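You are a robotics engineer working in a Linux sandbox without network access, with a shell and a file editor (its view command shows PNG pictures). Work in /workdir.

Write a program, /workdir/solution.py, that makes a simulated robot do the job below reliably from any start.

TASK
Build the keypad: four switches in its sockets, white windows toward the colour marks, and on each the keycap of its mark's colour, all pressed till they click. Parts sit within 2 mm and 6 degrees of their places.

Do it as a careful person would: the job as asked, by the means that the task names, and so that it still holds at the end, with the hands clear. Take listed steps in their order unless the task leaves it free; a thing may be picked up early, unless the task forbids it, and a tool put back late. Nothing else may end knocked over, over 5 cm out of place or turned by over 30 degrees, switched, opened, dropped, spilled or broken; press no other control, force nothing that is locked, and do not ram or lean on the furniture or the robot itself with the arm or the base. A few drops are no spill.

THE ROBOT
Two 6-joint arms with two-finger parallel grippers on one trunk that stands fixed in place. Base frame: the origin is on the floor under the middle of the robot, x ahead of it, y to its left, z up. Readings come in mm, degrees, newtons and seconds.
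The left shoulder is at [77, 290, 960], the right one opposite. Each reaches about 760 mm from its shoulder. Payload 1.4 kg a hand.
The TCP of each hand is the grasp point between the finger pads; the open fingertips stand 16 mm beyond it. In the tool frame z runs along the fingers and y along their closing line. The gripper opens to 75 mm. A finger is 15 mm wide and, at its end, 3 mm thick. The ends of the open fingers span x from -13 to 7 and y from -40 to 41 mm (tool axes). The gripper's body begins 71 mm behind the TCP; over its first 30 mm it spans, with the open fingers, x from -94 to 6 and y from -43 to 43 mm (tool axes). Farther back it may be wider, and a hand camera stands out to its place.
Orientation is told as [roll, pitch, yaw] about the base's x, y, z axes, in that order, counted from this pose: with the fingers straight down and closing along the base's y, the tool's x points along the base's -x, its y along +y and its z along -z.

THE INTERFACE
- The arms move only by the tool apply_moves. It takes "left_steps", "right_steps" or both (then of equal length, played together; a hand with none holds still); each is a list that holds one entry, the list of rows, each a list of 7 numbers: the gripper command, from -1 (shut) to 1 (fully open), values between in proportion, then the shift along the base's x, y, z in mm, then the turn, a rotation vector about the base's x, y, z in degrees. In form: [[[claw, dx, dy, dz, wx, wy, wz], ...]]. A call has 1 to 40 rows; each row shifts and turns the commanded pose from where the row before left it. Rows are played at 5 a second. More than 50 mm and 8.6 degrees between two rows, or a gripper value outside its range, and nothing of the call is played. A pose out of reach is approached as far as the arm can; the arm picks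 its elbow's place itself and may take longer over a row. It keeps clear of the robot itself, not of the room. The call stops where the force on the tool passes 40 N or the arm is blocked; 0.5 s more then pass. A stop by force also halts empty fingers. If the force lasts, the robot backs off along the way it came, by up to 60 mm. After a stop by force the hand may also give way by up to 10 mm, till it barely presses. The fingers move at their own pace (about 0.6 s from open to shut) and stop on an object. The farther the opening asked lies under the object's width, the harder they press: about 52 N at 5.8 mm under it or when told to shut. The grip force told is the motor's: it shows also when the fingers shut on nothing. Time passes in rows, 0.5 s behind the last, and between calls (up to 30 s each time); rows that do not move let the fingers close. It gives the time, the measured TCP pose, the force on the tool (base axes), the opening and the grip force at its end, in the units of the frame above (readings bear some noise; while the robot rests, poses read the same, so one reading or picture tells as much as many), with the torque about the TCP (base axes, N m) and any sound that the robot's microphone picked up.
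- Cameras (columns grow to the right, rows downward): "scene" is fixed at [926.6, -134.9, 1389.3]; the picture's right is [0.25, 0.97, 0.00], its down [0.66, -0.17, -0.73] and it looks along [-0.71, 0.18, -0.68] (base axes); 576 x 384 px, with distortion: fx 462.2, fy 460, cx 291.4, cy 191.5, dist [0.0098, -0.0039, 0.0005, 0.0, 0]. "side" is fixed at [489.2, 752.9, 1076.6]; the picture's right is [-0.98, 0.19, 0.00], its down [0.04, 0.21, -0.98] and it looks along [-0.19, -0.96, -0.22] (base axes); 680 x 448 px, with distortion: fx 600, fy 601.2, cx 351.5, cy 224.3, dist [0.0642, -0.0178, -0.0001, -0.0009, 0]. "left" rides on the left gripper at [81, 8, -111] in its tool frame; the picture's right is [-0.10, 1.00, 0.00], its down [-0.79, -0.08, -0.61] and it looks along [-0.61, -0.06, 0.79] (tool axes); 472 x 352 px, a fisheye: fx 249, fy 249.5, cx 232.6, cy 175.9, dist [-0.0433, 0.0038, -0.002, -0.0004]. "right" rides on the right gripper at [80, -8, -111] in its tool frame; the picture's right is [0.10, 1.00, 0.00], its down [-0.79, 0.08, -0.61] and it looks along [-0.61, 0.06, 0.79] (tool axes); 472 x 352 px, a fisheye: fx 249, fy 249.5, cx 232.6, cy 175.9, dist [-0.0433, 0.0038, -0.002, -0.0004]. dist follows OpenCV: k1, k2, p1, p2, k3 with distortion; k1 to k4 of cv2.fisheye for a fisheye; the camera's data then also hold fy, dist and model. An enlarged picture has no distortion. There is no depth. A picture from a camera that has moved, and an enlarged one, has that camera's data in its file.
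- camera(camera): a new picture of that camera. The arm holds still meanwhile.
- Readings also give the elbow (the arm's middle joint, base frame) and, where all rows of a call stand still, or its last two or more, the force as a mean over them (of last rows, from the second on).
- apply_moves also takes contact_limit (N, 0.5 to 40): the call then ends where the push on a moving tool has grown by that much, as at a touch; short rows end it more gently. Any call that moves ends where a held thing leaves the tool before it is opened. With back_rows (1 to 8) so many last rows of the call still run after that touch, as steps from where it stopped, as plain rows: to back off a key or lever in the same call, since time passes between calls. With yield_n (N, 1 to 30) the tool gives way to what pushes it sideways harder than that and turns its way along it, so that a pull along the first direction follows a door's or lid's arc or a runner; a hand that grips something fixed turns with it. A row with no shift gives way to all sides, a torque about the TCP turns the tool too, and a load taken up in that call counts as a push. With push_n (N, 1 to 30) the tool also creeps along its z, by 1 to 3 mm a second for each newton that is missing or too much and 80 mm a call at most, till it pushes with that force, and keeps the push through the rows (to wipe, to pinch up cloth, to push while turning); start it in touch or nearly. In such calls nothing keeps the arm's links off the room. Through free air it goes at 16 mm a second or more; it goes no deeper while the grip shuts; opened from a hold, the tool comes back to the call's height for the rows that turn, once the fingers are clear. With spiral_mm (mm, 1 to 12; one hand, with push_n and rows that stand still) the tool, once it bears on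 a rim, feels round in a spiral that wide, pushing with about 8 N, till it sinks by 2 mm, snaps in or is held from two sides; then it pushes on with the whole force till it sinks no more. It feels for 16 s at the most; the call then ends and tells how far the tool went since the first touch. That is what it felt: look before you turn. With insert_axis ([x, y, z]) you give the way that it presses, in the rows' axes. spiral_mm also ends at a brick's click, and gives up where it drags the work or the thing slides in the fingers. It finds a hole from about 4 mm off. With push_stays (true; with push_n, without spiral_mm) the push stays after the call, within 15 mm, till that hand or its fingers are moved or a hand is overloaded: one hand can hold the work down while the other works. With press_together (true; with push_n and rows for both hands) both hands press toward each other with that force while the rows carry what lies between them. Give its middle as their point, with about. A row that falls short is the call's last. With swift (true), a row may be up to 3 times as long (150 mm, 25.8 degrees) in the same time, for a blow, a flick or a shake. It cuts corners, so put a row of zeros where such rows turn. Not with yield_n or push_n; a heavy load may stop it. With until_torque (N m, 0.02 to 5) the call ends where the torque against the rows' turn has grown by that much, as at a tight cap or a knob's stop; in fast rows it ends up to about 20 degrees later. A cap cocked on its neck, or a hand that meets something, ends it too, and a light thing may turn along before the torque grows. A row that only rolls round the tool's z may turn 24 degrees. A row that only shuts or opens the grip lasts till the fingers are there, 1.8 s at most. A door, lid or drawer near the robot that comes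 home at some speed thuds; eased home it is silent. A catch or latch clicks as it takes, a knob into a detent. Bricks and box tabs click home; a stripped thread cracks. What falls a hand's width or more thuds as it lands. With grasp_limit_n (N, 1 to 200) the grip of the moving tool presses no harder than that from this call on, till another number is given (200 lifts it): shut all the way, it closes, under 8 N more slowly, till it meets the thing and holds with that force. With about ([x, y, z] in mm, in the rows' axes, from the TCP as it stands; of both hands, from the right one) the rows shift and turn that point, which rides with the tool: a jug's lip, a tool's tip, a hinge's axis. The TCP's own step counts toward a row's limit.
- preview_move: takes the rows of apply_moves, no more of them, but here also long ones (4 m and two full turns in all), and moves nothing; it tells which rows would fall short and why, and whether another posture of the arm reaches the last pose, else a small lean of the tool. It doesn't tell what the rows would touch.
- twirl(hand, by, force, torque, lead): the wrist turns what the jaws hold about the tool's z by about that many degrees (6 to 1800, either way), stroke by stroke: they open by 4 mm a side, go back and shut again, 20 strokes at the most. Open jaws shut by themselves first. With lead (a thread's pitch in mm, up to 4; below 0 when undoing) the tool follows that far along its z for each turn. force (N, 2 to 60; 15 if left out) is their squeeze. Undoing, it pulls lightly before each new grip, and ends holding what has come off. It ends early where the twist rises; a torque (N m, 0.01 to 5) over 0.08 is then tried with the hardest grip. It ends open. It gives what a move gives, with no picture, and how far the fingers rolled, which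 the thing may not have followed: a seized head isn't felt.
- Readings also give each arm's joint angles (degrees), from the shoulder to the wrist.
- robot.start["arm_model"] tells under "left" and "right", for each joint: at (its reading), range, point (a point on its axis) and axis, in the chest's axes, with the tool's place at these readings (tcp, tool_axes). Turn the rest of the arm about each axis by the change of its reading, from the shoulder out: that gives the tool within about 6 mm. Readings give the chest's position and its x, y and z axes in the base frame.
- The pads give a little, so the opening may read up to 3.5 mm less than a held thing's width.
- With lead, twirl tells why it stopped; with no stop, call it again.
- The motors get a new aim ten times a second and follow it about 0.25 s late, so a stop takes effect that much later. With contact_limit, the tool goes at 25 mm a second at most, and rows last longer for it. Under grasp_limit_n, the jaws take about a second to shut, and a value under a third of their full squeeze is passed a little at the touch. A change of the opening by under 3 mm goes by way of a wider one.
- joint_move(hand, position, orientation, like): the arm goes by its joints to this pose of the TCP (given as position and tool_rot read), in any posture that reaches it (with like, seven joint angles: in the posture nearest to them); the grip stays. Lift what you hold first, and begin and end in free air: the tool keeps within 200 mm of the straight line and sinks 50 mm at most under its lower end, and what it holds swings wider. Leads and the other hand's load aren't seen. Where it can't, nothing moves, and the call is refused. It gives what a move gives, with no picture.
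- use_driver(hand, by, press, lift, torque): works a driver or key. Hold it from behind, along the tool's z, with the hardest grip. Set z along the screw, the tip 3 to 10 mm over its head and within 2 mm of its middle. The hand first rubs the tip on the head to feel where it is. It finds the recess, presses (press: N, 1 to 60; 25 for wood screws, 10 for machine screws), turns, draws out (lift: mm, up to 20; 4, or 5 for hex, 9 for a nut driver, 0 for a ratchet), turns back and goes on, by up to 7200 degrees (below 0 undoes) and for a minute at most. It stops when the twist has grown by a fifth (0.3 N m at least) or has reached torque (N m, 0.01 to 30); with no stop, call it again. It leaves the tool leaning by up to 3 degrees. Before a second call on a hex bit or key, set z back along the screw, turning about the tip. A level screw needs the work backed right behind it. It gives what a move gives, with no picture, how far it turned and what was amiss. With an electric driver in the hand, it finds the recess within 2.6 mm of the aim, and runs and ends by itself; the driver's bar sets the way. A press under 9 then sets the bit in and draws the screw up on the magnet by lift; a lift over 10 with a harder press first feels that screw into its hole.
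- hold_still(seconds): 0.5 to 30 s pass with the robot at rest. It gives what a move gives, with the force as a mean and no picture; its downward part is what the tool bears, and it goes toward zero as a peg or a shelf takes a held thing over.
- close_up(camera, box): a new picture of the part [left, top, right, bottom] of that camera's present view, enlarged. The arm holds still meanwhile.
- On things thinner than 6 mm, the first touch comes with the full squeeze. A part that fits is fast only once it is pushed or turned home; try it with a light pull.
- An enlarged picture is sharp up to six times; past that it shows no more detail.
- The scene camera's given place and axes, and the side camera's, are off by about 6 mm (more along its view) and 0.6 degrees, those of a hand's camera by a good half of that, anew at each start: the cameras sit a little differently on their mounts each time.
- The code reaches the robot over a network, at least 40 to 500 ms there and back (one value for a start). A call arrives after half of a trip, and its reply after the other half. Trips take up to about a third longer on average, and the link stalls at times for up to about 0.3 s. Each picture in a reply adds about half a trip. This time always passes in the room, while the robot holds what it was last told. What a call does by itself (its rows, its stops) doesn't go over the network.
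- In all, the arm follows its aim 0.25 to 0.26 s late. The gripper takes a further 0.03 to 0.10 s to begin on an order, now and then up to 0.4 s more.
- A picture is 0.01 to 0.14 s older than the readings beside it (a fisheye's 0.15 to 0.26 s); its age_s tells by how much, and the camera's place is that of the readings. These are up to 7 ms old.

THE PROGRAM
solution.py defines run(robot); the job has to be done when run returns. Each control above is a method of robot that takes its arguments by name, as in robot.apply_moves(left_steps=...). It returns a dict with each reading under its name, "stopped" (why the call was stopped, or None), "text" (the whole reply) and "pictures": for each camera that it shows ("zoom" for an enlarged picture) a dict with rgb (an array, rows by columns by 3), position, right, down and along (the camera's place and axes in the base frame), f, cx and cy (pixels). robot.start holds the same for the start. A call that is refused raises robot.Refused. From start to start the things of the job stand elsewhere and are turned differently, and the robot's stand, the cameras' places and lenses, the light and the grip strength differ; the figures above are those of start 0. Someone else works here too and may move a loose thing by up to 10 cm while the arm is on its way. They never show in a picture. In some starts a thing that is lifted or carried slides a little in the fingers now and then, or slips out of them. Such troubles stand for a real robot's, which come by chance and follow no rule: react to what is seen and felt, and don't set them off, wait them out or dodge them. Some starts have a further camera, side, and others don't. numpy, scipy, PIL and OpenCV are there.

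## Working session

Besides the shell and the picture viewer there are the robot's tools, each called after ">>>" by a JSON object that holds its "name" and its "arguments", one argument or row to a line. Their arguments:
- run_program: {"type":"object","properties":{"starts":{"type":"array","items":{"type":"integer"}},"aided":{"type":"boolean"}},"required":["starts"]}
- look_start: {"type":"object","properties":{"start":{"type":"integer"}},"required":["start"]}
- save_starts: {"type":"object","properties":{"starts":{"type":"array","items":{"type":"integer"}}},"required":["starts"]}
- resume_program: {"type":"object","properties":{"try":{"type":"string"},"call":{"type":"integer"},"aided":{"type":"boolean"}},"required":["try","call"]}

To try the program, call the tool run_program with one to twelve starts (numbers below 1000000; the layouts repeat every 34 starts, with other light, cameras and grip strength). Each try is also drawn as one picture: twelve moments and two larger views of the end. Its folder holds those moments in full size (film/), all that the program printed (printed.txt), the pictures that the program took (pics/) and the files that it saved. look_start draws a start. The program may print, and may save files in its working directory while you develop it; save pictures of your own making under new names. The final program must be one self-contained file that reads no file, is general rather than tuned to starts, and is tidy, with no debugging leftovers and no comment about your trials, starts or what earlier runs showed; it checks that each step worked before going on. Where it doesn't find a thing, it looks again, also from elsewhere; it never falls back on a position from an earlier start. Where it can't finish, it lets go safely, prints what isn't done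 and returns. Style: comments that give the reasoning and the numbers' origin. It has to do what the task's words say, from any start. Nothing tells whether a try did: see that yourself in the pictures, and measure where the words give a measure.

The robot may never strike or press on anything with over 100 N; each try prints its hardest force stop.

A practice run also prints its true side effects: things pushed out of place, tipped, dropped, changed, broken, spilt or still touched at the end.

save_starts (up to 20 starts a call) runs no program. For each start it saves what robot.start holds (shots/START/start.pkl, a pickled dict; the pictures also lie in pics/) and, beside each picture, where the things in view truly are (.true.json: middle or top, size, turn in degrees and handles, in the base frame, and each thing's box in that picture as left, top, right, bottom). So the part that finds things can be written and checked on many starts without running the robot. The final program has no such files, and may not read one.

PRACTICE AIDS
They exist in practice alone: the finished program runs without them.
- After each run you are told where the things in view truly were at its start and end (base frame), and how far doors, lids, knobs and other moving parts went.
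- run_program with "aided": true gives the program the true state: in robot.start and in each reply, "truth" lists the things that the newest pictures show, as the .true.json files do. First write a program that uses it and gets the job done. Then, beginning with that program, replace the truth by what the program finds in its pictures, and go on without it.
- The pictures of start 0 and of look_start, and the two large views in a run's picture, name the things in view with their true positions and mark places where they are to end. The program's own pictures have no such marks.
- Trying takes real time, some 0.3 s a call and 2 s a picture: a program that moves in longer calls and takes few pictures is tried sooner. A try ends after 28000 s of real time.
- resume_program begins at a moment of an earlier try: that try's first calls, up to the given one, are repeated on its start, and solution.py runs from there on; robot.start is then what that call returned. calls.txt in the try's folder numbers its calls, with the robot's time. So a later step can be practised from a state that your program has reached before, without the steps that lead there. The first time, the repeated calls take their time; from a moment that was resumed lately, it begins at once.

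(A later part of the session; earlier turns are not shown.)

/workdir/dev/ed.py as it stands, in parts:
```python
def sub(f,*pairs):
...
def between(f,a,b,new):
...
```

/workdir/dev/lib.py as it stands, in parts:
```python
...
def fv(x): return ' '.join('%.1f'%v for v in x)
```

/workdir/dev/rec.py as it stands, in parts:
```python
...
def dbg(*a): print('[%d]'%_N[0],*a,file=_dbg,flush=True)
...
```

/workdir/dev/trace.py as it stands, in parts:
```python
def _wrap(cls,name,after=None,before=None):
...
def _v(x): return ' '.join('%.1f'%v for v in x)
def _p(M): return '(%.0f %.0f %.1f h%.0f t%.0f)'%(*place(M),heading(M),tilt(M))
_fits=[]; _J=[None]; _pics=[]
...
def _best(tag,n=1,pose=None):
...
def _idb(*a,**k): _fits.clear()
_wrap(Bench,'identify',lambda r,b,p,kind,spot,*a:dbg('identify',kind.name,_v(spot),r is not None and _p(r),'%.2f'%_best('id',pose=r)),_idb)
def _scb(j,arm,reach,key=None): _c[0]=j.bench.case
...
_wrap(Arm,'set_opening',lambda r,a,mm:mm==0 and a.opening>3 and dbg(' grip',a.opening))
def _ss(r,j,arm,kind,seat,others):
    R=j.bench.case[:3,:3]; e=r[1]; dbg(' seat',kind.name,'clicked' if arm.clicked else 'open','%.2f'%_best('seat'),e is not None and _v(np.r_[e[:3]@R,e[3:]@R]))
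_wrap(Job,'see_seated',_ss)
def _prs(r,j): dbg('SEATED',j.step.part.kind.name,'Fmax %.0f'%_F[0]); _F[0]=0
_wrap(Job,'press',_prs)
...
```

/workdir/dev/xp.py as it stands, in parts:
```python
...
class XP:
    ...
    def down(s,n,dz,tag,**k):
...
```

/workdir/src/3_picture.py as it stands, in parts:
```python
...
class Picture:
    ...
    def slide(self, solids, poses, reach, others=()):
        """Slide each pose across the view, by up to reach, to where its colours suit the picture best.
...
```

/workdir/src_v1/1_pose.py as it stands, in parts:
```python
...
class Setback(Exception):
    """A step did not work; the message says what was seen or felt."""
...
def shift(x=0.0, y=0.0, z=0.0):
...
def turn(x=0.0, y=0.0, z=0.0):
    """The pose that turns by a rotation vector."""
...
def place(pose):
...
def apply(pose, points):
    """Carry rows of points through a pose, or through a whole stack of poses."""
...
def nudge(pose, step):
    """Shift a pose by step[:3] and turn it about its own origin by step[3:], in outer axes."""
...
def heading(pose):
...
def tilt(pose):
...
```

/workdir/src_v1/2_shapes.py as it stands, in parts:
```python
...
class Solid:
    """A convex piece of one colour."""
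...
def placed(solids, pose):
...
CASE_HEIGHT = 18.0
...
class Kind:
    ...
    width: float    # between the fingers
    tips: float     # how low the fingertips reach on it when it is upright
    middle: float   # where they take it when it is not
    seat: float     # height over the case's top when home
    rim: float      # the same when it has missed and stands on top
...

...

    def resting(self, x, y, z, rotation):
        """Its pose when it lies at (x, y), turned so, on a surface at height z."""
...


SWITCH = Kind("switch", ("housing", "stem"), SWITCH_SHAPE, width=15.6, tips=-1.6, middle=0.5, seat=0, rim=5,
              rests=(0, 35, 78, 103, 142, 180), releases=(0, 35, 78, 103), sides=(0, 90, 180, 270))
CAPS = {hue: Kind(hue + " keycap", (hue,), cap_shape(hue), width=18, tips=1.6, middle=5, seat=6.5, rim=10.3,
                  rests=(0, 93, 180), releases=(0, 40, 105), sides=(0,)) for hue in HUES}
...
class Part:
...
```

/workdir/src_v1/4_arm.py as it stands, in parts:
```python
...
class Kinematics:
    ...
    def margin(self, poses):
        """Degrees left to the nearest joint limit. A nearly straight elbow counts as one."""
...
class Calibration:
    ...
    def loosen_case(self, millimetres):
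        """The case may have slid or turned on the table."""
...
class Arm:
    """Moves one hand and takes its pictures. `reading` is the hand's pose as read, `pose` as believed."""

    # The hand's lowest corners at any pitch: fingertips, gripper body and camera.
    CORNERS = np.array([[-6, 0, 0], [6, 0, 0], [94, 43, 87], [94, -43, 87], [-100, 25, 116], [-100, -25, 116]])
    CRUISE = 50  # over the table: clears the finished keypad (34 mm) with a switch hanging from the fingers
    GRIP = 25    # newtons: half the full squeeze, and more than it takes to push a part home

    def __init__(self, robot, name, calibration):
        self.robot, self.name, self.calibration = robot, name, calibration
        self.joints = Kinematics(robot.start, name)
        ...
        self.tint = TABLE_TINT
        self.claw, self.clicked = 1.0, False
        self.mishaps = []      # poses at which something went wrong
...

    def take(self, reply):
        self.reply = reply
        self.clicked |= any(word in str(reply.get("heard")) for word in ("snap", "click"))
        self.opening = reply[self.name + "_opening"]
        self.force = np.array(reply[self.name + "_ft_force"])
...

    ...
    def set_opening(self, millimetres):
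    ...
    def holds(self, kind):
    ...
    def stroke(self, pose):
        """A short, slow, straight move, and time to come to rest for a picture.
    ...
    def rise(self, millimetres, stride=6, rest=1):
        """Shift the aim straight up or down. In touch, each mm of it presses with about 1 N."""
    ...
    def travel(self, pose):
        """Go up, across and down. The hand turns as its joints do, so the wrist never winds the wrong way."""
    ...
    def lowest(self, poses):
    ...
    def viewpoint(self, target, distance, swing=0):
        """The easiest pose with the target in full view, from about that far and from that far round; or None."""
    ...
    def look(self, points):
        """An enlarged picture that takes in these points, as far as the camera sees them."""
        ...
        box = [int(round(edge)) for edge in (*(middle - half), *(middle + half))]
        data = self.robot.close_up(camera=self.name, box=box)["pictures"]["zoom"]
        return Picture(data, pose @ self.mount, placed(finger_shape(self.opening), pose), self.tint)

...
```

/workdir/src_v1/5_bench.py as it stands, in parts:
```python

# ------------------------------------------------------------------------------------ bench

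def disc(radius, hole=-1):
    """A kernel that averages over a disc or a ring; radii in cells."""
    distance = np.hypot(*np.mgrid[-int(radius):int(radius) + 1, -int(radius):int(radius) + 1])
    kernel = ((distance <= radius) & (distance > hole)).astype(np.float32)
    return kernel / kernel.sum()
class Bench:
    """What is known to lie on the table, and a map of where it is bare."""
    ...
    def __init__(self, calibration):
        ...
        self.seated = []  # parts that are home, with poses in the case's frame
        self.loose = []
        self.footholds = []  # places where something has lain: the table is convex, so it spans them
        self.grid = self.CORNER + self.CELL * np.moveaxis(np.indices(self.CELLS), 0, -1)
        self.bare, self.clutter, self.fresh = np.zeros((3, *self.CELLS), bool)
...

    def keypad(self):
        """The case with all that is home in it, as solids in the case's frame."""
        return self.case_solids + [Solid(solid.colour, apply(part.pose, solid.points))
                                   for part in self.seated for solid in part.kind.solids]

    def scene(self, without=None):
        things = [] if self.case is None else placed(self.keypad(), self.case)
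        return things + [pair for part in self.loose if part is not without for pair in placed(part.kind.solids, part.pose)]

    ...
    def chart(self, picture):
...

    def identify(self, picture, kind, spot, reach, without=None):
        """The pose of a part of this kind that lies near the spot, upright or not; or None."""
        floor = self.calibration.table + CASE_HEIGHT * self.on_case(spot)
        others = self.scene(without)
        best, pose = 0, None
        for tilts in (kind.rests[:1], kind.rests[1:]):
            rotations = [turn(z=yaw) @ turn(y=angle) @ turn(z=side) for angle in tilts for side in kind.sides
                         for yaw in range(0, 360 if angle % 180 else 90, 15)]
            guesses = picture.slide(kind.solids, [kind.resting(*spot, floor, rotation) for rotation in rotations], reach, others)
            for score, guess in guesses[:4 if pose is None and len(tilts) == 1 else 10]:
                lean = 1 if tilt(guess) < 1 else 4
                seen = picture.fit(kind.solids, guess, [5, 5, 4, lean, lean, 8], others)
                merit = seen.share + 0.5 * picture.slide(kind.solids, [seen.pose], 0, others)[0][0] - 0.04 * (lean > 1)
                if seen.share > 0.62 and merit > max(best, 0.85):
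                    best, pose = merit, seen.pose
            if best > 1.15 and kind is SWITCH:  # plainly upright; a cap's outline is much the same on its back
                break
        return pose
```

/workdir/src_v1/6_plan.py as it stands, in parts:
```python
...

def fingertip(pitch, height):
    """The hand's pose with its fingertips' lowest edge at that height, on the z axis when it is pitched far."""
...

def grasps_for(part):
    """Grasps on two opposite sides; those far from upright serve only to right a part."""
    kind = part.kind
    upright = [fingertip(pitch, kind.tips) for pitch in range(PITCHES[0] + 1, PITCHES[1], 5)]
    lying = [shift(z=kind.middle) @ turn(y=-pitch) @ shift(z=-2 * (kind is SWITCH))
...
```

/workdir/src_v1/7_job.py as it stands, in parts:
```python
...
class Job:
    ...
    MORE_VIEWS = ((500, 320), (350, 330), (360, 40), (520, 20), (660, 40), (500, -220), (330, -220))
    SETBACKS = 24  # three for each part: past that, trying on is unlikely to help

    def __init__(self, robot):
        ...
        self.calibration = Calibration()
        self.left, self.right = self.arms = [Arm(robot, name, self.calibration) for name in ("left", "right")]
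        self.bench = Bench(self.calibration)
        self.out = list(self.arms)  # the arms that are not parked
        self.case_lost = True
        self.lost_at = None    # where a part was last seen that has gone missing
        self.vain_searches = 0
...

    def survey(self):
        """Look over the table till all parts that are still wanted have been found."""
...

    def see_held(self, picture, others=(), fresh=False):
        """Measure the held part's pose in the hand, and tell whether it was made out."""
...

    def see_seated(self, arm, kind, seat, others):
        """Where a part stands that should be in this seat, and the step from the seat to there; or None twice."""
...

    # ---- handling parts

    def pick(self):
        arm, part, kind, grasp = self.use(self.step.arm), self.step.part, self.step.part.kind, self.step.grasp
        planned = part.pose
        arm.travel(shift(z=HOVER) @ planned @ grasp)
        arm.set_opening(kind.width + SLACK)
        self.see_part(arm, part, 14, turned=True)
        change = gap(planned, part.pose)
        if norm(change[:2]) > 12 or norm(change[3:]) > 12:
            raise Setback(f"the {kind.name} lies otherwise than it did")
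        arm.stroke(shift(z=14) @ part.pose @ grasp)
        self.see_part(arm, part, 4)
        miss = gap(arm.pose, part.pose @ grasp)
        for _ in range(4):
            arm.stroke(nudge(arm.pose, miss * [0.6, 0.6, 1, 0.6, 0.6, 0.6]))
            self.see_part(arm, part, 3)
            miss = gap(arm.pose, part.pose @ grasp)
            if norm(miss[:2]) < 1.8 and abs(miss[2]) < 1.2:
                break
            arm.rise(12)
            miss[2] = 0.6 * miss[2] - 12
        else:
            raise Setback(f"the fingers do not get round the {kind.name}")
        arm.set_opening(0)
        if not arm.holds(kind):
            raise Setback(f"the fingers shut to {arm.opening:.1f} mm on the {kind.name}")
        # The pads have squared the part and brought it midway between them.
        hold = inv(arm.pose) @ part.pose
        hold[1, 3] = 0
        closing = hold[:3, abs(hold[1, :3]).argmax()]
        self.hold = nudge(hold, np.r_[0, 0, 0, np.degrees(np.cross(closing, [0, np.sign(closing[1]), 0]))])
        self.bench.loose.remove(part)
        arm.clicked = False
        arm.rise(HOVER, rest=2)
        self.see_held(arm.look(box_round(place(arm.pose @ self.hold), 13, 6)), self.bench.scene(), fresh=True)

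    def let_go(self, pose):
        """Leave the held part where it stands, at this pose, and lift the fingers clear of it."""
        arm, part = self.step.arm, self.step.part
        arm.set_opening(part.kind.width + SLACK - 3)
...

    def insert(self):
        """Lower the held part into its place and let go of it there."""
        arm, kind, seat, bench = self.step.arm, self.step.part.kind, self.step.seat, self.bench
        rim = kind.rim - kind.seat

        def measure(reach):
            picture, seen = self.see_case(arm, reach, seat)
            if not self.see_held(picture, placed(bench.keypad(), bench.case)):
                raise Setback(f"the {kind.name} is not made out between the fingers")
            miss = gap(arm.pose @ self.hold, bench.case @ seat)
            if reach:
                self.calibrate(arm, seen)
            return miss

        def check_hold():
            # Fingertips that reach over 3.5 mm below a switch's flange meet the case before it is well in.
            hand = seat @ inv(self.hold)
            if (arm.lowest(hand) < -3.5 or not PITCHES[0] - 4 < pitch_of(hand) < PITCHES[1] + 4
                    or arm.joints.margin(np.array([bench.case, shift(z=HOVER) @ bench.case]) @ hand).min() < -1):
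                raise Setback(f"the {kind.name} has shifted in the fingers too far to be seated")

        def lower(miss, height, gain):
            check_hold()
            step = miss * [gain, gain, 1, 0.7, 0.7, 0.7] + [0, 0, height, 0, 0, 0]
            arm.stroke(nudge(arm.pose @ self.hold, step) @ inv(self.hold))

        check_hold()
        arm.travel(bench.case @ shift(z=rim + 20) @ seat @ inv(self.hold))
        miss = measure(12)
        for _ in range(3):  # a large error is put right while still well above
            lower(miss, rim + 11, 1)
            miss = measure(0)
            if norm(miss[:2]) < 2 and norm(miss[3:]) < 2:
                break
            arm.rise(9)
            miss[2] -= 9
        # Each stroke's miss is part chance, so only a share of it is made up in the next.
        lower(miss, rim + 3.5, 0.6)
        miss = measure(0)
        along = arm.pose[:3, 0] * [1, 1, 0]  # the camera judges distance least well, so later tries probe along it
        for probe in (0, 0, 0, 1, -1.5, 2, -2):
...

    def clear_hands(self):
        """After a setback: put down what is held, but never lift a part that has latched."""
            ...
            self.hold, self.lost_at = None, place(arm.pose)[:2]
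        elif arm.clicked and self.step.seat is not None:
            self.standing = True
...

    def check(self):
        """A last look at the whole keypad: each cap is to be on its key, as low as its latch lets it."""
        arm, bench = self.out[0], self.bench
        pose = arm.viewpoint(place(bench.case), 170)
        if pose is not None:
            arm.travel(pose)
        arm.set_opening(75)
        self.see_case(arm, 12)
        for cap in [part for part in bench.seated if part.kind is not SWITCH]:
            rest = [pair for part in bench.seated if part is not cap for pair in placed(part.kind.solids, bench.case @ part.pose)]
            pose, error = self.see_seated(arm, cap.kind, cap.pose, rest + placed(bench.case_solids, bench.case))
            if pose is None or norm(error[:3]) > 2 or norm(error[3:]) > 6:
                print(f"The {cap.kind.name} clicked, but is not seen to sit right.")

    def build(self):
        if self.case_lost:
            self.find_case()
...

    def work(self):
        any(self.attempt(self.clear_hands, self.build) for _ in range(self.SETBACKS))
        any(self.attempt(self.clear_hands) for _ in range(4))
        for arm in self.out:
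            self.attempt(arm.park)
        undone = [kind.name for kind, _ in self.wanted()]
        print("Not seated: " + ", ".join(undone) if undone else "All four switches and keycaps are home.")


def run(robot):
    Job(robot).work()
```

```bash
cd /workdir/dev; cat > p1.py <<'E'
from ed import *
sub('2_shapes.py',
'''    tips: float     # how low the fingertips reach on it when it is upright
''','''    tips: float     # how low the fingertips reach on it when it is upright
    waist: float    # the height at which the fingers are centred on it: a switch's flange, a cap's top
''',
'tips=-1.6, middle=0.5','tips=-0.4, waist=1.1, middle=0.5','tips=1.6, middle=5','tips=1.6, waist=8.85, middle=5')

sub('4_arm.py',
'''    CORNERS = np.array([[-6, 0, 0], [6, 0, 0], [94, 43, 87], [94, -43, 87], [-100, 25, 116], [-100, -25, 116]])''',
'''    CORNERS = np.array([(x, side * y, z) for x, y, z in ((-5, 9, 0), (6, 9, 0), (94, 43, 87), (-100, 25, 116))
                        for side in (1, -1)])''',
'''    GRIP = 25    # newtons: half the full squeeze, and more than it takes to push a part home
''','''    GRIP = 40    # newtons: the pads then sink past a switch's flange onto its walls, which squares it
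''',
'def __init__(self, robot, name, calibration):\n        self.robot, self.name, self.calibration = robot, name, calibration',
'def __init__(self, robot, name, calibration, sounds):\n        self.robot, self.name, self.calibration, self.sounds = robot, name, calibration, sounds',
'self.claw, self.clicked = 1.0, False','self.claw = 1.0',
'''    def take(self, reply):
        self.reply = reply
        self.clicked |= any(word in str(reply.get("heard")) for word in ("snap", "click"))
''','''    def listen(self, reply):
        """A latch snaps as it takes, and pops as it lets go."""
        self.sounds.update(word for word in ("snap", "pop") if word in str(reply.get("heard")))
        return reply

    def take(self, reply):
        self.reply = self.listen(reply)
''',
'data = self.robot.close_up(camera=self.name, box=box)["pictures"]["zoom"]','data = self.listen(self.robot.close_up(camera=self.name, box=box))["pictures"]["zoom"]')

sub('5_bench.py',
'''        self.loose = []
''','''        self.loose = []
        self.decoys = []  # places that looked like a part from afar, but not from close by
''',
'''    def keypad(self):
        """The case with all that is home in it, as solids in the case's frame."""
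        return self.case_solids + [Solid(solid.colour, apply(part.pose, solid.points))
                                   for part in self.seated for solid in part.kind.solids]
''','''    def keypad(self, without=None):
        """The case with all that is home in it, as solids in the case's frame."""
        return self.case_solids + [Solid(solid.colour, apply(part.pose, solid.points))
                                   for part in self.seated if part is not without for solid in part.kind.solids]
''','placed(self.keypad(), self.case)\n        return things','placed(self.keypad(without), self.case)\n        return things')
between('5_bench.py','    def identify(',None,'''    def identify(self, picture, kind, spot, reach, without=None):
        """The best pose for a part of this kind near the spot, upright or not, and its merit.

        The merit counts outline and colours. A part in good light gets over SURE, one in the hand's
        shadow over LIKELY; dark clutter seen from afar can lie between the two.
        """
        floor = self.calibration.table + CASE_HEIGHT * self.on_case(spot)
        others = self.scene(without)
        best, pose = 0, None
        for tilts in (kind.rests[:1], kind.rests[1:]):
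            tipped = tilts[0] > 0
            rotations = [turn(z=yaw) @ turn(y=angle) @ turn(z=side) for angle in tilts for side in kind.sides
                         for yaw in range(0, 360 if angle % 180 else 90, 15)]
            guesses = picture.slide(kind.solids, [kind.resting(*spot, floor, rotation) for rotation in rotations], reach, others)
            for _, guess in guesses[:10 if tipped else 4]:
                lean = 4 if tipped else 1
                seen = picture.fit(kind.solids, guess, [5, 5, 4, lean, lean, 8], others)
                # There are many more ways to lie tipped, so one of them fits by chance more easily.
                merit = seen.share + 0.5 * picture.slide(kind.solids, [seen.pose], 0, others)[0][0] - 0.12 * tipped
                if seen.share > 0.58 and merit > best:
                    best, pose = merit, seen.pose
            if best > 1.45 and kind is SWITCH:  # plainly upright; a cap's outline is much the same on its back
                break
        return pose, best
''')
sub('5_bench.py','''# ------------------------------------------------------------------------------------ bench

''','''# ------------------------------------------------------------------------------------ bench

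SURE, LIKELY = 1.3, 0.88  # merits, see Bench.identify


''')

between('6_plan.py','def fingertip(','def grasps_for','''def fingertip(pitch, height, depth):
    """The pitched hand's pose with its lowest edge at that height, and the fingers' last mm of this depth centred."""
    rotation = turn(y=-pitch)
    corners = [(-6, 0, 32), (-6, 0, 1.6), (-4.6, 0, 0), (5, 0, 0), (7.8, 0, 1.6), (36, 0, 32)]  # as in finger_shape
    x, _, z = apply(rotation, np.linspace(corners[:-1], corners[1:], 60).reshape(-1, 3)).T
    end = x[z < z.min() + depth]
    return shift(x=-(end.min() + end.max()) / 2, z=height - z.min()) @ rotation


''')
sub('6_plan.py','fingertip(pitch, kind.tips) for','fingertip(pitch, kind.tips, kind.waist - kind.tips) for')

sub('7_job.py',
'''    SETBACKS = 24  # three for each part: past that, trying on is unlikely to help
''','''    SETBACKS = 14  # with no part seated between them: past that, trying on is unlikely to help
''',
'''        self.left, self.right = self.arms = [Arm(robot, name, self.calibration) for name in ("left", "right")]
''','''        self.sounds = set()
        self.left, self.right = self.arms = [Arm(robot, name, self.calibration, self.sounds) for name in ("left", "right")]
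''')
between('7_job.py','    def survey(self):','    def see_held(','''    def examine(self, kind, pose):
        """Go and look closely at something that may be a part. Returns its pose, or None."""
        for arm in sorted(self.arms, key=lambda arm: norm(place(pose) - arm.joints.foot)):
            view = arm.viewpoint(place(pose), 190)
            if view is not None:
                self.use(arm).travel(view)
                arm.set_opening(75)
                pose, merit = self.bench.identify(arm.look(box_round(place(pose), 30, 6)), kind, place(pose)[:2], 20)
                return pose if merit > LIKELY else None
        return None

    def survey(self):
        """Look over the table till all parts that are still wanted have been found."""
        bench = self.bench
        kinds = [kind for kind, _ in self.wanted()]

        def missing():
            return [kind for kind in dict.fromkeys(kinds) if kinds.count(kind) > sum(part.kind is kind for part in bench.loose)]

        def new(kind, spot):
            return kind in missing() and all(norm(place(part.pose)[:2] - spot) > 12 for part in bench.loose)

        def add(kind, pose):
            if new(kind, place(pose)[:2]):
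                bench.loose.append(Part(kind, pose))
                bench.footholds.append(place(pose)[:2])

        if not missing() or self.vain_searches > 2:
            return
        doubtful = []
        for count, (arm, picture) in enumerate(self.wide_views(self.lost_at), 1):
            for kind in missing():
                for spot in bench.spot_parts(picture, kind):
                    if new(kind, spot) and norm(spot - place(picture.pose)[:2]) < 350:
                        close = arm.look(box_round(np.r_[spot, self.calibration.table + 8], 22))
                        pose, merit = bench.identify(close, kind, spot, 8)
                        if merit > SURE:
                            add(kind, pose)
                        elif merit > LIKELY:
                            doubtful.append((merit, kind, pose))
            bench.chart(picture)
            # What is doubtful waits till other views have had their chance to settle it.
            doubtful.sort(key=lambda entry: entry[0])
            while doubtful and count >= 3:
                _, kind, pose = doubtful.pop()
                spot = place(pose)[:2]
                if new(kind, spot) and all(norm(decoy - spot) > 15 for decoy in bench.decoys):
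                    pose = self.examine(kind, pose)
                    if pose is None:
                        bench.decoys.append(spot)
                    else:
                        add(kind, pose)
            if not missing():
                return
        bench.decoys.clear()
        self.vain_searches += 1
        print("Not found:", ", ".join(kind.name for kind in missing()))

    def see_part(self, arm, part, reach, turned=False):
        """Measure a loose part afresh. If it is not there, it is struck from the list."""
        bench, kind = self.bench, part.kind
        picture = arm.look(box_round(place(part.pose), 10 + reach, 6))
        others = bench.scene(part)
        lean = 0.6 if tilt(part.pose) < 5 else 3
        expected = part.pose if lean > 1 else shift(*place(part.pose)) @ turn(z=heading(part.pose))
        # Where a lying switch has its window often can't be seen, and does not matter till it is upright.
        guesses = [expected @ turn(z=side) for side in (kind.sides if turned and tilt(expected) < 50 else (0,))]
        starts = [picture.slide(kind.solids, guesses, reach, others)[0][1]] + [expected] * (not turned)
        seen = max((picture.fit(kind.solids, shift(*place(expected) - place(start)) @ start,
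                                [reach, reach, 1 + reach / 5, lean, lean, 4], others, start) for start in starts),
                   key=lambda fit: fit.share)
        # Between the fingers it is in shadow, but can't have gone far; from higher up more is asked.
        if seen.share > (0.45 if reach < 5 else 0.7):
            part.pose = seen.pose
            return
        pose, merit = bench.identify(picture, kind, place(part.pose)[:2], reach, part)
        if merit > LIKELY or seen.share > 0.6:
            part.pose = pose if merit > LIKELY else seen.pose
            return
        bench.loose.remove(part)
        self.lost_at = place(part.pose)[:2]
        bench.decoys.append(self.lost_at)
        raise Setback(f"the {kind.name} is not where it was")

''')
between('7_job.py','    def see_seated(','    def let_go(','''    # ---- handling parts

    def close_in(self, arm, kind, locate):
        """Bring the open fingers down round a part and shut them. locate() measures afresh where the hand is to be."""
        goal = locate()
        arm.stroke(shift(z=14) @ goal)
        miss = gap(arm.pose, locate(4))
        for _ in range(4):
            arm.stroke(nudge(arm.pose, miss * [0.6, 0.6, 1, 0.6, 0.6, 0.6]))
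            miss = gap(arm.pose, locate(3))
            if norm(miss[:2]) < 1.8 and abs(miss[2]) < 1.2:
                break
            arm.rise(12)
            miss[2] = 0.6 * miss[2] - 12
        else:
            raise Setback(f"the fingers do not get round the {kind.name}")
        arm.set_opening(0)
        if not arm.holds(kind):
            raise Setback(f"the fingers shut to {arm.opening:.1f} mm on the {kind.name}")

    def pick(self):
        arm, part, kind, grasp = self.use(self.step.arm), self.step.part, self.step.part.kind, self.step.grasp

        def locate(reach=14):
            before = part.pose
            self.see_part(arm, part, reach, turned=reach > 5)
            change = gap(before, part.pose)
            if norm(change[:2]) > 15 or norm(change[3:]) > 12:
                raise Setback(f"the {kind.name} lies otherwise than it did")
            return part.pose @ grasp

        arm.travel(shift(z=HOVER) @ part.pose @ grasp)
        arm.set_opening(kind.width + SLACK)
        self.close_in(arm, kind, locate)
        # The pads have squared the part and brought it midway between them.
        hold = inv(arm.pose) @ part.pose
        hold[1, 3] = 0
        closing = hold[:3, abs(hold[1, :3]).argmax()]
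        self.hold = nudge(hold, np.r_[0, 0, 0, np.degrees(np.cross(closing, [0, np.sign(closing[1]), 0]))])
        self.bench.loose.remove(part)
        self.sounds.clear()
        arm.rise(HOVER, rest=2)
        self.see_held(arm.look(box_round(place(arm.pose @ self.hold), 13, 6)), self.bench.scene(), fresh=True)

''')
sub('7_job.py','        goal = locate()\n        arm.stroke(shift(z=14) @ goal)\n','        arm.stroke(shift(z=14) @ locate())\n')
between('7_job.py','    def insert(self):','    def clear_hands(','''    def insert(self):
        """Lower the held part into its place and let go of it there."""
        arm, kind, seat, bench = self.step.arm, self.step.part.kind, self.step.seat, self.bench
        rim = kind.rim - kind.seat

        def measure(reach, hemmed_in=False):
            picture, seen = self.see_case(arm, reach, seat)
            if not self.see_held(picture, placed(bench.keypad(), bench.case)) and not hemmed_in:
                raise Setback(f"the {kind.name} is not made out between the fingers")
            miss = gap(arm.pose @ self.hold, bench.case @ seat)
            if reach:
                self.calibrate(arm, seen)
            return miss

        def check_hold():
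            # Fingertips that reach over 4 mm below a switch's flange meet the case before it has entered.
            hand = seat @ inv(self.hold)
            if (arm.lowest(hand) < -4 or not PITCHES[0] - 4 < pitch_of(hand) < PITCHES[1] + 4
                    or arm.joints.margin(np.array([bench.case, shift(z=HOVER) @ bench.case]) @ hand).min() < -1):
                raise Setback(f"the {kind.name} has shifted in the fingers too far to be seated")

        def lower(miss, height, gain):
            check_hold()
            step = miss * [gain, gain, 1, 0.7, 0.7, 0.7] + [0, 0, height, 0, 0, 0]
            arm.stroke(nudge(arm.pose @ self.hold, step) @ inv(self.hold))

        check_hold()
        arm.travel(bench.case @ shift(z=26) @ seat @ inv(self.hold))
        miss = measure(12)
        for _ in range(3):  # a large error is put right while still well above
            lower(miss, 17, 1)
            miss = measure(0)
            if norm(miss[:2]) < 2 and norm(miss[3:]) < 2:
                break
            arm.rise(9)
            miss[2] -= 9
        # Each stroke's miss is part chance, so only a share of it is made up in the next. The last
        # look is from 9.5 mm, just clear of the case for a switch's post and of its neighbours for a cap.
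        lower(miss, 9.5, 0.6)
        miss = measure(0, hemmed_in=True)
        along = arm.pose[:3, 0] * [1, 1, 0]  # the camera judges distance least well, so later tries probe along it
        for probe in (0, 0, 0, 1, -1.5, 2, -2):
            lower(miss * [0.5, 0.5, 1, 1, 1, 1] + np.r_[probe * along, 0, 0, 0], -1, 1)
            if "snap" in self.sounds:
                break
            miss = measure(0, hemmed_in=True)
            entered = -miss[2] < rim - 1.3 and norm(miss[:2]) < 2.5
            grounded = arm.lowest(inv(bench.case) @ arm.pose) < 1.2 and norm(miss[:2]) < 1  # it will drop in
            if entered or grounded:
                break
            arm.rise(11 - miss[2])
            miss[2] -= 10
        else:
            raise Setback(f"the {kind.name} does not go in")
        arm.rise(2)  # let go under load, a cap is flicked round on its stem
        self.standing = True
        self.let_go(bench.case @ seat)

    def over_key(self, hands, costs=0):
        """Of these hand poses, given in the case's frame, go over the one that is easiest for either arm."""
        poses = self.bench.case @ hands
        costs = np.array([costs + effort(arm, poses, self.bench) + 3 * (arm not in self.out)
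                          + np.array([norm(gap(arm.pose, pose)[3:]) for pose in poses]) / 60 for arm in self.arms])
        if not np.isfinite(costs.min()):
            raise Setback("neither arm reaches the key")
        arm, hand = np.unravel_index(costs.argmin(), costs.shape)
        self.use(self.arms[arm]).travel(shift(z=HOVER - 8) @ poses[hand])
        return self.arms[arm], hands[hand]

    def straighten(self, kind, seat):
        """Turn a cap straight on its stem, by shutting the fingers on it square with the case."""
        grasps = seat @ grasps_for(Part(kind, seat))
        arm, hand = self.over_key(grasps[abs(grasps[:, 1, 1]) > 0.9])

        def locate(reach=10):
            self.see_case(arm, reach if reach > 5 else 0, seat)
            return self.bench.case @ hand

        arm.set_opening(kind.width + SLACK)
        self.close_in(arm, kind, locate)
        arm.set_opening(kind.width + SLACK - 3)
        arm.rise(HOVER)
        self.sounds.add("pop")  # heard or not, that may have loosened it or a neighbour

    def inspect(self, part, seat, latched):
        """Bring a hand over a part in its seat, and see that it stands there and is straight.

        Returns the arm, the pose in which it can press the part, and how high that stands.
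        """
        bench, kind = self.bench, part.kind
        hands = np.array([shift(*place(seat)) @ turn(z=yaw) @ fingertip(pitch, kind.points[:, 2].max(), 1)
                          for yaw in range(0, 360, 15) for pitch in range(0, PITCHES[1], 5)])
        for last in (False, False, True):
            # The wrist is so soft that the hand pushes along the line from it to the fingertips. That is
            # plumb at 12 degrees of pitch; at 40 the case or the fingers slide away.
            arm, hand = self.over_key(hands, ((pitch_of(hands) - 12) / 10) ** 2)
            arm.set_opening(45)
            picture, _ = self.see_case(arm, 10, seat)
            home, others = bench.case @ seat, bench.scene(part)
            seen = picture.fit(kind.solids, shift(z=0.5) @ home, [0.7, 0.7, 2, 2, 2, 3], others, reaches=(12, 8, 6, 4, 3, 2, 2))
            error = gap(home, seen.pose)
            if seen.share > 0.55:
                there = norm(error[:2]) < 2 and norm(error[3:5]) < 7 and error[2] < kind.rim - kind.seat - 0.8
            else:  # a latched part must not be pulled at for a poor picture: the keypad would come up with it
                there = latched and picture.slide(kind.solids, [home], 1, others)[0][0] > 0
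            if not there:
                (bench.seated if part in bench.seated else bench.loose).remove(part)
                bench.loose.append(Part(kind, seen.pose))
                self.standing = False
                self.see_part(arm, bench.loose[-1], 14)
                raise Setback(f"the {kind.name} is not in its place")
            if kind is SWITCH or seen.share < 0.55 or abs(error[5]) < 3.5 or last:  # the task allows 6 degrees
                return arm, hand, error[2]
            self.straighten(kind, seat)

    def push(self, arm, hand, newtons, till_click):
        """Press down with the shut fingertips, and come up again."""
        arm.set_opening(0)
        arm.stroke(self.bench.case @ shift(z=4) @ hand)
        start, idle, sunk, step = place(arm.pose), arm.force[2], 0, 3
        while (arm.force[2] - idle < newtons and sunk < 8 + 1.3 * newtons and not (till_click and "snap" in self.sounds)
               and norm((place(arm.pose) - start)[:2]) < 3.5):  # fingers that skate would slip off the part
            before = arm.force[2]
            arm.rise(-step, stride=3)
            sunk += step
            if arm.force[2] - before > 6:  # a stiff posture: keep short of the 40 N at which the arm stops
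                step = 1
        arm.rise(sunk + HOVER - 12)
        self.calibration.loosen_case(1)

    def press(self):
        """Press the part that has been let go in its place till it clicks."""
        part, seat = self.step.part, self.step.seat
        arm, hand, height = self.inspect(part, seat, "snap" in self.sounds)
        for newtons in (22, 28, 32):  # a latch takes under 10 N, the joints' friction up to 15 N more
            if "snap" not in self.sounds:
                self.push(arm, hand, newtons, till_click=True)
            if "snap" not in self.sounds:
                arm, hand, height = self.inspect(part, seat, False)
        self.standing = False
        # Unlatched, a part stands 1.3 mm high; so one that a firm press has left flush is home, heard or not.
        if "snap" not in self.sounds and height > 0.6:
            raise Setback(f"the {part.kind.name} does not latch")
        self.bench.loose.remove(part)
        self.bench.seated.append(Part(part.kind, seat))

''')
sub('7_job.py','elif arm.clicked and self.step.seat is not None:','elif "snap" in self.sounds and self.step.seat is not None:')
between('7_job.py','    def check(self):','    def build(','''    def check(self):
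        """Seating a cap can twist its neighbour off the latch, and that one stays down.

        So each key is looked at and pressed once more, till a round passes in which no latch is heard.
        """
        caps = sorted((part for part in self.bench.seated if part.kind is not SWITCH), key=lambda cap: cap.pose[0, 3])
        for _ in range(4):
            self.sounds.clear()
            for cap in caps:
                arm, hand, _ = self.inspect(cap, cap.pose, True)
                self.push(arm, hand, 25, till_click=False)
            if not self.sounds:
                self.checked = True
                return

''')
sub('7_job.py','''        self.case_lost = True
''','''        self.case_lost, self.checked = True, False
''')
between('7_job.py','    def work(self):','\n\ndef run','''    def work(self):
        setbacks, best = 0, 0
        while setbacks < self.SETBACKS and not self.attempt(self.clear_hands, self.build):
            setbacks = 1 + setbacks * (len(self.bench.seated) <= best)
            best = max(best, len(self.bench.seated))
        any(self.attempt(self.clear_hands) for _ in range(4))
        for arm in self.out:
            self.attempt(arm.park)
        if self.wanted():
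            print("Not seated:", ", ".join(kind.name for kind, _ in self.wanted()))
        elif not self.checked:
            print("All parts are in place, but not all keycaps are known to be latched and straight.")
        else:
            print("All four switches and keycaps are home.")
''')
t=open('trace.py').read()
t=t.replace("dbg('identify',kind.name,_v(spot),r is not None and _p(r),'%.2f'%_best('id',pose=r))","dbg('identify',kind.name,_v(spot),r[0] is not None and _p(r[0]),'%.2f'%_best('id',pose=r[0]),'merit %.2f'%r[1])")
i=t.index('def _ss('); j=t.index('def _prs(')
t=t[:i]+'''def _seat(tag):
    j=_J[0]; F=[f for f in _fits if f[0] is _fits[-1][0]]; part,seat=_I[0]; R=j.bench.case[:3,:3]; e=gap(j.bench.case@seat,F[-1][2].pose)
    dbg(' seat',part.kind.name,tag,'%.2f'%_best('seat'),_v(np.r_[e[:3]@R,e[3:]@R]),j.out[0].name,'p%.0f'%pitch_of(j.out[0].pose))
_I=[None]
_wrap(Job,'inspect',lambda r,j,part,seat,latched:_seat('clicked' if latched else 'open'),lambda j,part,seat,latched:_I.__setitem__(0,(part,seat)))
_wrap(Job,'straighten',None,lambda j,*a:(_seat('twisted'),dbg('STRAIGHTEN')))
_wrap(Job,'check',None,lambda j:dbg('CHECK'))
_wrap(Job,'examine',lambda r,j,kind,pose:dbg('EXAMINE',kind.name,_p(pose),r is not None and _p(r)))
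_T=[]
_wrap(Job,'push',lambda r,j,arm,hand,n,**k:dbg(' push F%.0f'%max(f for f,p in _T),'drift %.1f'%max(norm((p-_T[1][1])[:2]) for f,p in _T[1:-1]),'steps',len(_T)-3),lambda *a,**k:_T.clear())
_wrap(Arm,'take',lambda r,a,reply:_T.append((a.force[2],place(a.reading))))
'''+t[j:]
open('trace.py','w').write(t)
E
python3 p1.py && python3 build.py rec.py trace.py && cat > t.py <<'E'
from lib import *
for k in (SWITCH,CAPS['red']):
    print([fv(place(fingertip(p,k.tips,k.waist-k.tips))[[0,2]]) for p in (-25,-10,0,10,20,30,45)])
print([fv(place(fingertip(p,0,1))[[0,2]]) for p in (0,5,10,15,25)])
E
python3 t.py; python3 h.py 016_start4 016_start6 | awk '{print $2,$3,$4,$6,$7,$8,$9,$10,$11,"|",$14,$15,$16,$17,$18,$19,$22}'
```

```text
1603 lines
['-5.9 1.7', '-2.2 0.5', '-0.9 -0.4', '1.1 0.4', '3.3 1.2', '3.9 1.9', '4.1 2.9']
['-10.0 3.7', '-5.1 2.5', '-3.3 1.6', '-1.1 2.4', '0.5 3.2', '1.9 3.9', '4.3 4.9']
['-0.6 0.0', '0.2 0.4', '2.3 0.8', '3.4 1.2', '4.1 1.9']
89 switch p25 1.4 -0.1 1.4 2.8 -0.4 -2.0 | 0.0 0.0 0.0 0.2 0.1 0.0 0.67-0.89
114 switch p25 -0.2 0.1 0.3 -1.5 1.3 1.8 | 0.1 0.1 0.4 1.0 2.0 0.8 0.72-0.85
148 switch p25 -0.2 0.0 0.1 0.1 0.6 -0.1 | 0.1 0.1 0.0 0.3 0.3 0.1 0.85-0.90
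175 switch p26 0.0 -0.1 0.7 -5.0 -1.3 1.9 | 0.1 0.1 0.1 0.3 1.5 0.3 0.74-0.87
228 switch p31 0.1 0.0 0.4 1.7 -0.3 -1.6 | 0.0 0.0 0.0 0.2 0.2 0.0 0.81-0.88
254 switch p30 -0.3 -0.0 0.4 -1.3 -0.3 0.6 | 0.1 0.0 0.0 0.2 0.8 0.2 0.72-0.85
288 switch p30 0.0 0.0 0.2 -1.6 -0.1 1.0 | 0.0 0.0 0.1 0.2 0.3 0.1 0.87-0.87
314 switch p36 0.1 0.0 0.1 -1.4 -0.8 0.5 | 0.0 0.1 0.0 0.3 0.9 0.2 0.65-0.84
348 switch p40 1.5 0.0 0.6 0.8 -0.1 -0.6 | 0.0 0.1 0.0 0.1 0.2 0.0 0.82-0.86
392 switch p40 0.1 -0.0 0.5 3.8 -0.8 -3.8 | 0.1 0.1 0.1 1.2 1.2 0.4 0.66-0.84
448 switch p26 1.0 -0.1 1.0 -4.7 -1.3 1.8 | 0.1 0.1 0.3 0.5 1.4 0.4 0.76-0.88
501 switch p25 -0.1 -0.1 0.7 -3.6 -0.4 1.3 | 0.0 0.0 0.1 0.2 0.6 0.2 0.83-0.90
526 switch p25 0.4 -0.0 0.4 1.0 -0.8 -0.8 | 0.1 0.1 0.1 0.6 1.4 0.2 0.79-0.85
561 red ke first 0.5 -0.0 0.0 -0.7 -0.6 | range 0.0 0.1 0.0 0.5 0.4 share
634 yellow p-0 -0.2 -0.0 0.4 -0.0 -1.0 0.1 | 0.0 0.0 0.0 0.2 0.1 0.1 0.96-1.00
660 yellow p20 0.6 0.0 0.5 -0.5 -0.2 2.0 | 0.1 0.1 0.1 0.9 0.8 0.9 0.78-0.88
695 green p15 0.1 -0.0 0.1 -0.9 0.2 -0.1 | 0.0 0.0 0.0 0.2 0.2 0.1 0.87-0.96
745 green p31 0.6 0.1 -0.0 0.2 -0.3 -0.4 | 0.1 0.1 0.2 1.4 1.0 1.3 0.60-0.82
781 blue k first 0.4 -0.0 0.1 -0.2 -0.1 | range 0.0 0.0 0.1 0.0 0.2 share
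807 blue k first -0.1 0.0 0.4 -0.2 0.0 | range 0.0 0.4 0.1 2.2 1.0 share
91 switch p10 0.3 0.0 -0.2 0.7 -0.4 -0.6 | 0.0 0.0 0.1 0.3 0.3 0.3 0.84-0.92
123 switch p15 -0.1 0.0 0.3 2.0 0.2 -0.7 | 0.2 0.0 0.2 0.3 0.5 0.1 0.81-0.89
157 switch p-0 0.6 -0.0 -0.3 1.9 -1.7 0.0 | 0.0 0.0 0.1 0.0 0.1 0.1 0.90-0.94
346 switch p-0 0.5 0.0 -0.4 3.9 -2.0 0.0 | 0.0 0.0 0.0 0.1 0.8 0.0 0.88-0.96
372 switch p20 0.4 -0.0 0.6 -2.4 0.1 1.0 | 0.2 0.1 0.3 0.5 0.4 0.2 0.75-0.86
405 switch p15 -0.1 0.1 0.4 3.8 -0.0 -0.7 | 0.0 0.0 0.0 0.1 0.2 0.2 0.87-0.94
431 switch p25 0.8 -0.0 0.5 -1.8 -1.3 0.6 | 0.3 0.1 0.1 2.1 1.5 1.0 0.81-0.88
468 red ke first 0.0 0.2 0.2 1.3 -0.5 | range 0.1 0.1 0.2 0.1 0.7 share
504 yellow p25 1.5 0.1 1.3 -0.3 -0.9 0.5 | 1.0 0.0 1.4 0.5 0.5 0.2 0.81-0.89
537 green p25 -0.0 0.1 -0.3 0.2 0.3 -0.1 | 0.1 0.1 0.2 0.7 1.2 0.3 0.76-0.90
574 blue k first 0.4 -0.2 -0.0 -0.1 -0.5 | range 0.0 0.2 0.1 0.8 0.0 share
600 blue k first 0.0 0.1 -0.1 -1.2 0.3 | range 0.2 0.3 0.3 2.0 2.5 share
635 blue k first 0.1 0.1 0.4 -0.3 0.3 | range 0.0 0.0 0.2 0.4 0.8 share
```

```bash
cd /workdir; ls; wc -l src/*.py solution.py; ls runs 2>/dev/null | tail -5; cat dev/build.py
```

```text
dev
pics
runs
shots
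solution.py
src
src_v1
start0
tab.py
tab2.py
v
    66 src/1_pose.py
   115 src/2_shapes.py
   239 src/3_picture.py
   272 src/4_arm.py
   156 src/5_bench.py
   111 src/6_plan.py
   543 src/7_job.py
  1603 solution.py
  3105 total
016_start7
017_start4
018_start1
019_start0
020_start1
"""build.py [extra files]: concatenates src modules (+ extras) into solution.py"""
import sys,glob,os
src=sorted(glob.glob('/workdir/src/[0-9]*.py'))
t=''.join(open(f).read() for f in src)+''.join('\n'+open('/workdir/dev/'+f).read() for f in sys.argv[1:])
compile(t,'solution.py','exec'); open('/workdir/solution.py','w').write(t.rstrip('\n')+'\n')
print(len(t.splitlines()),'lines')
```

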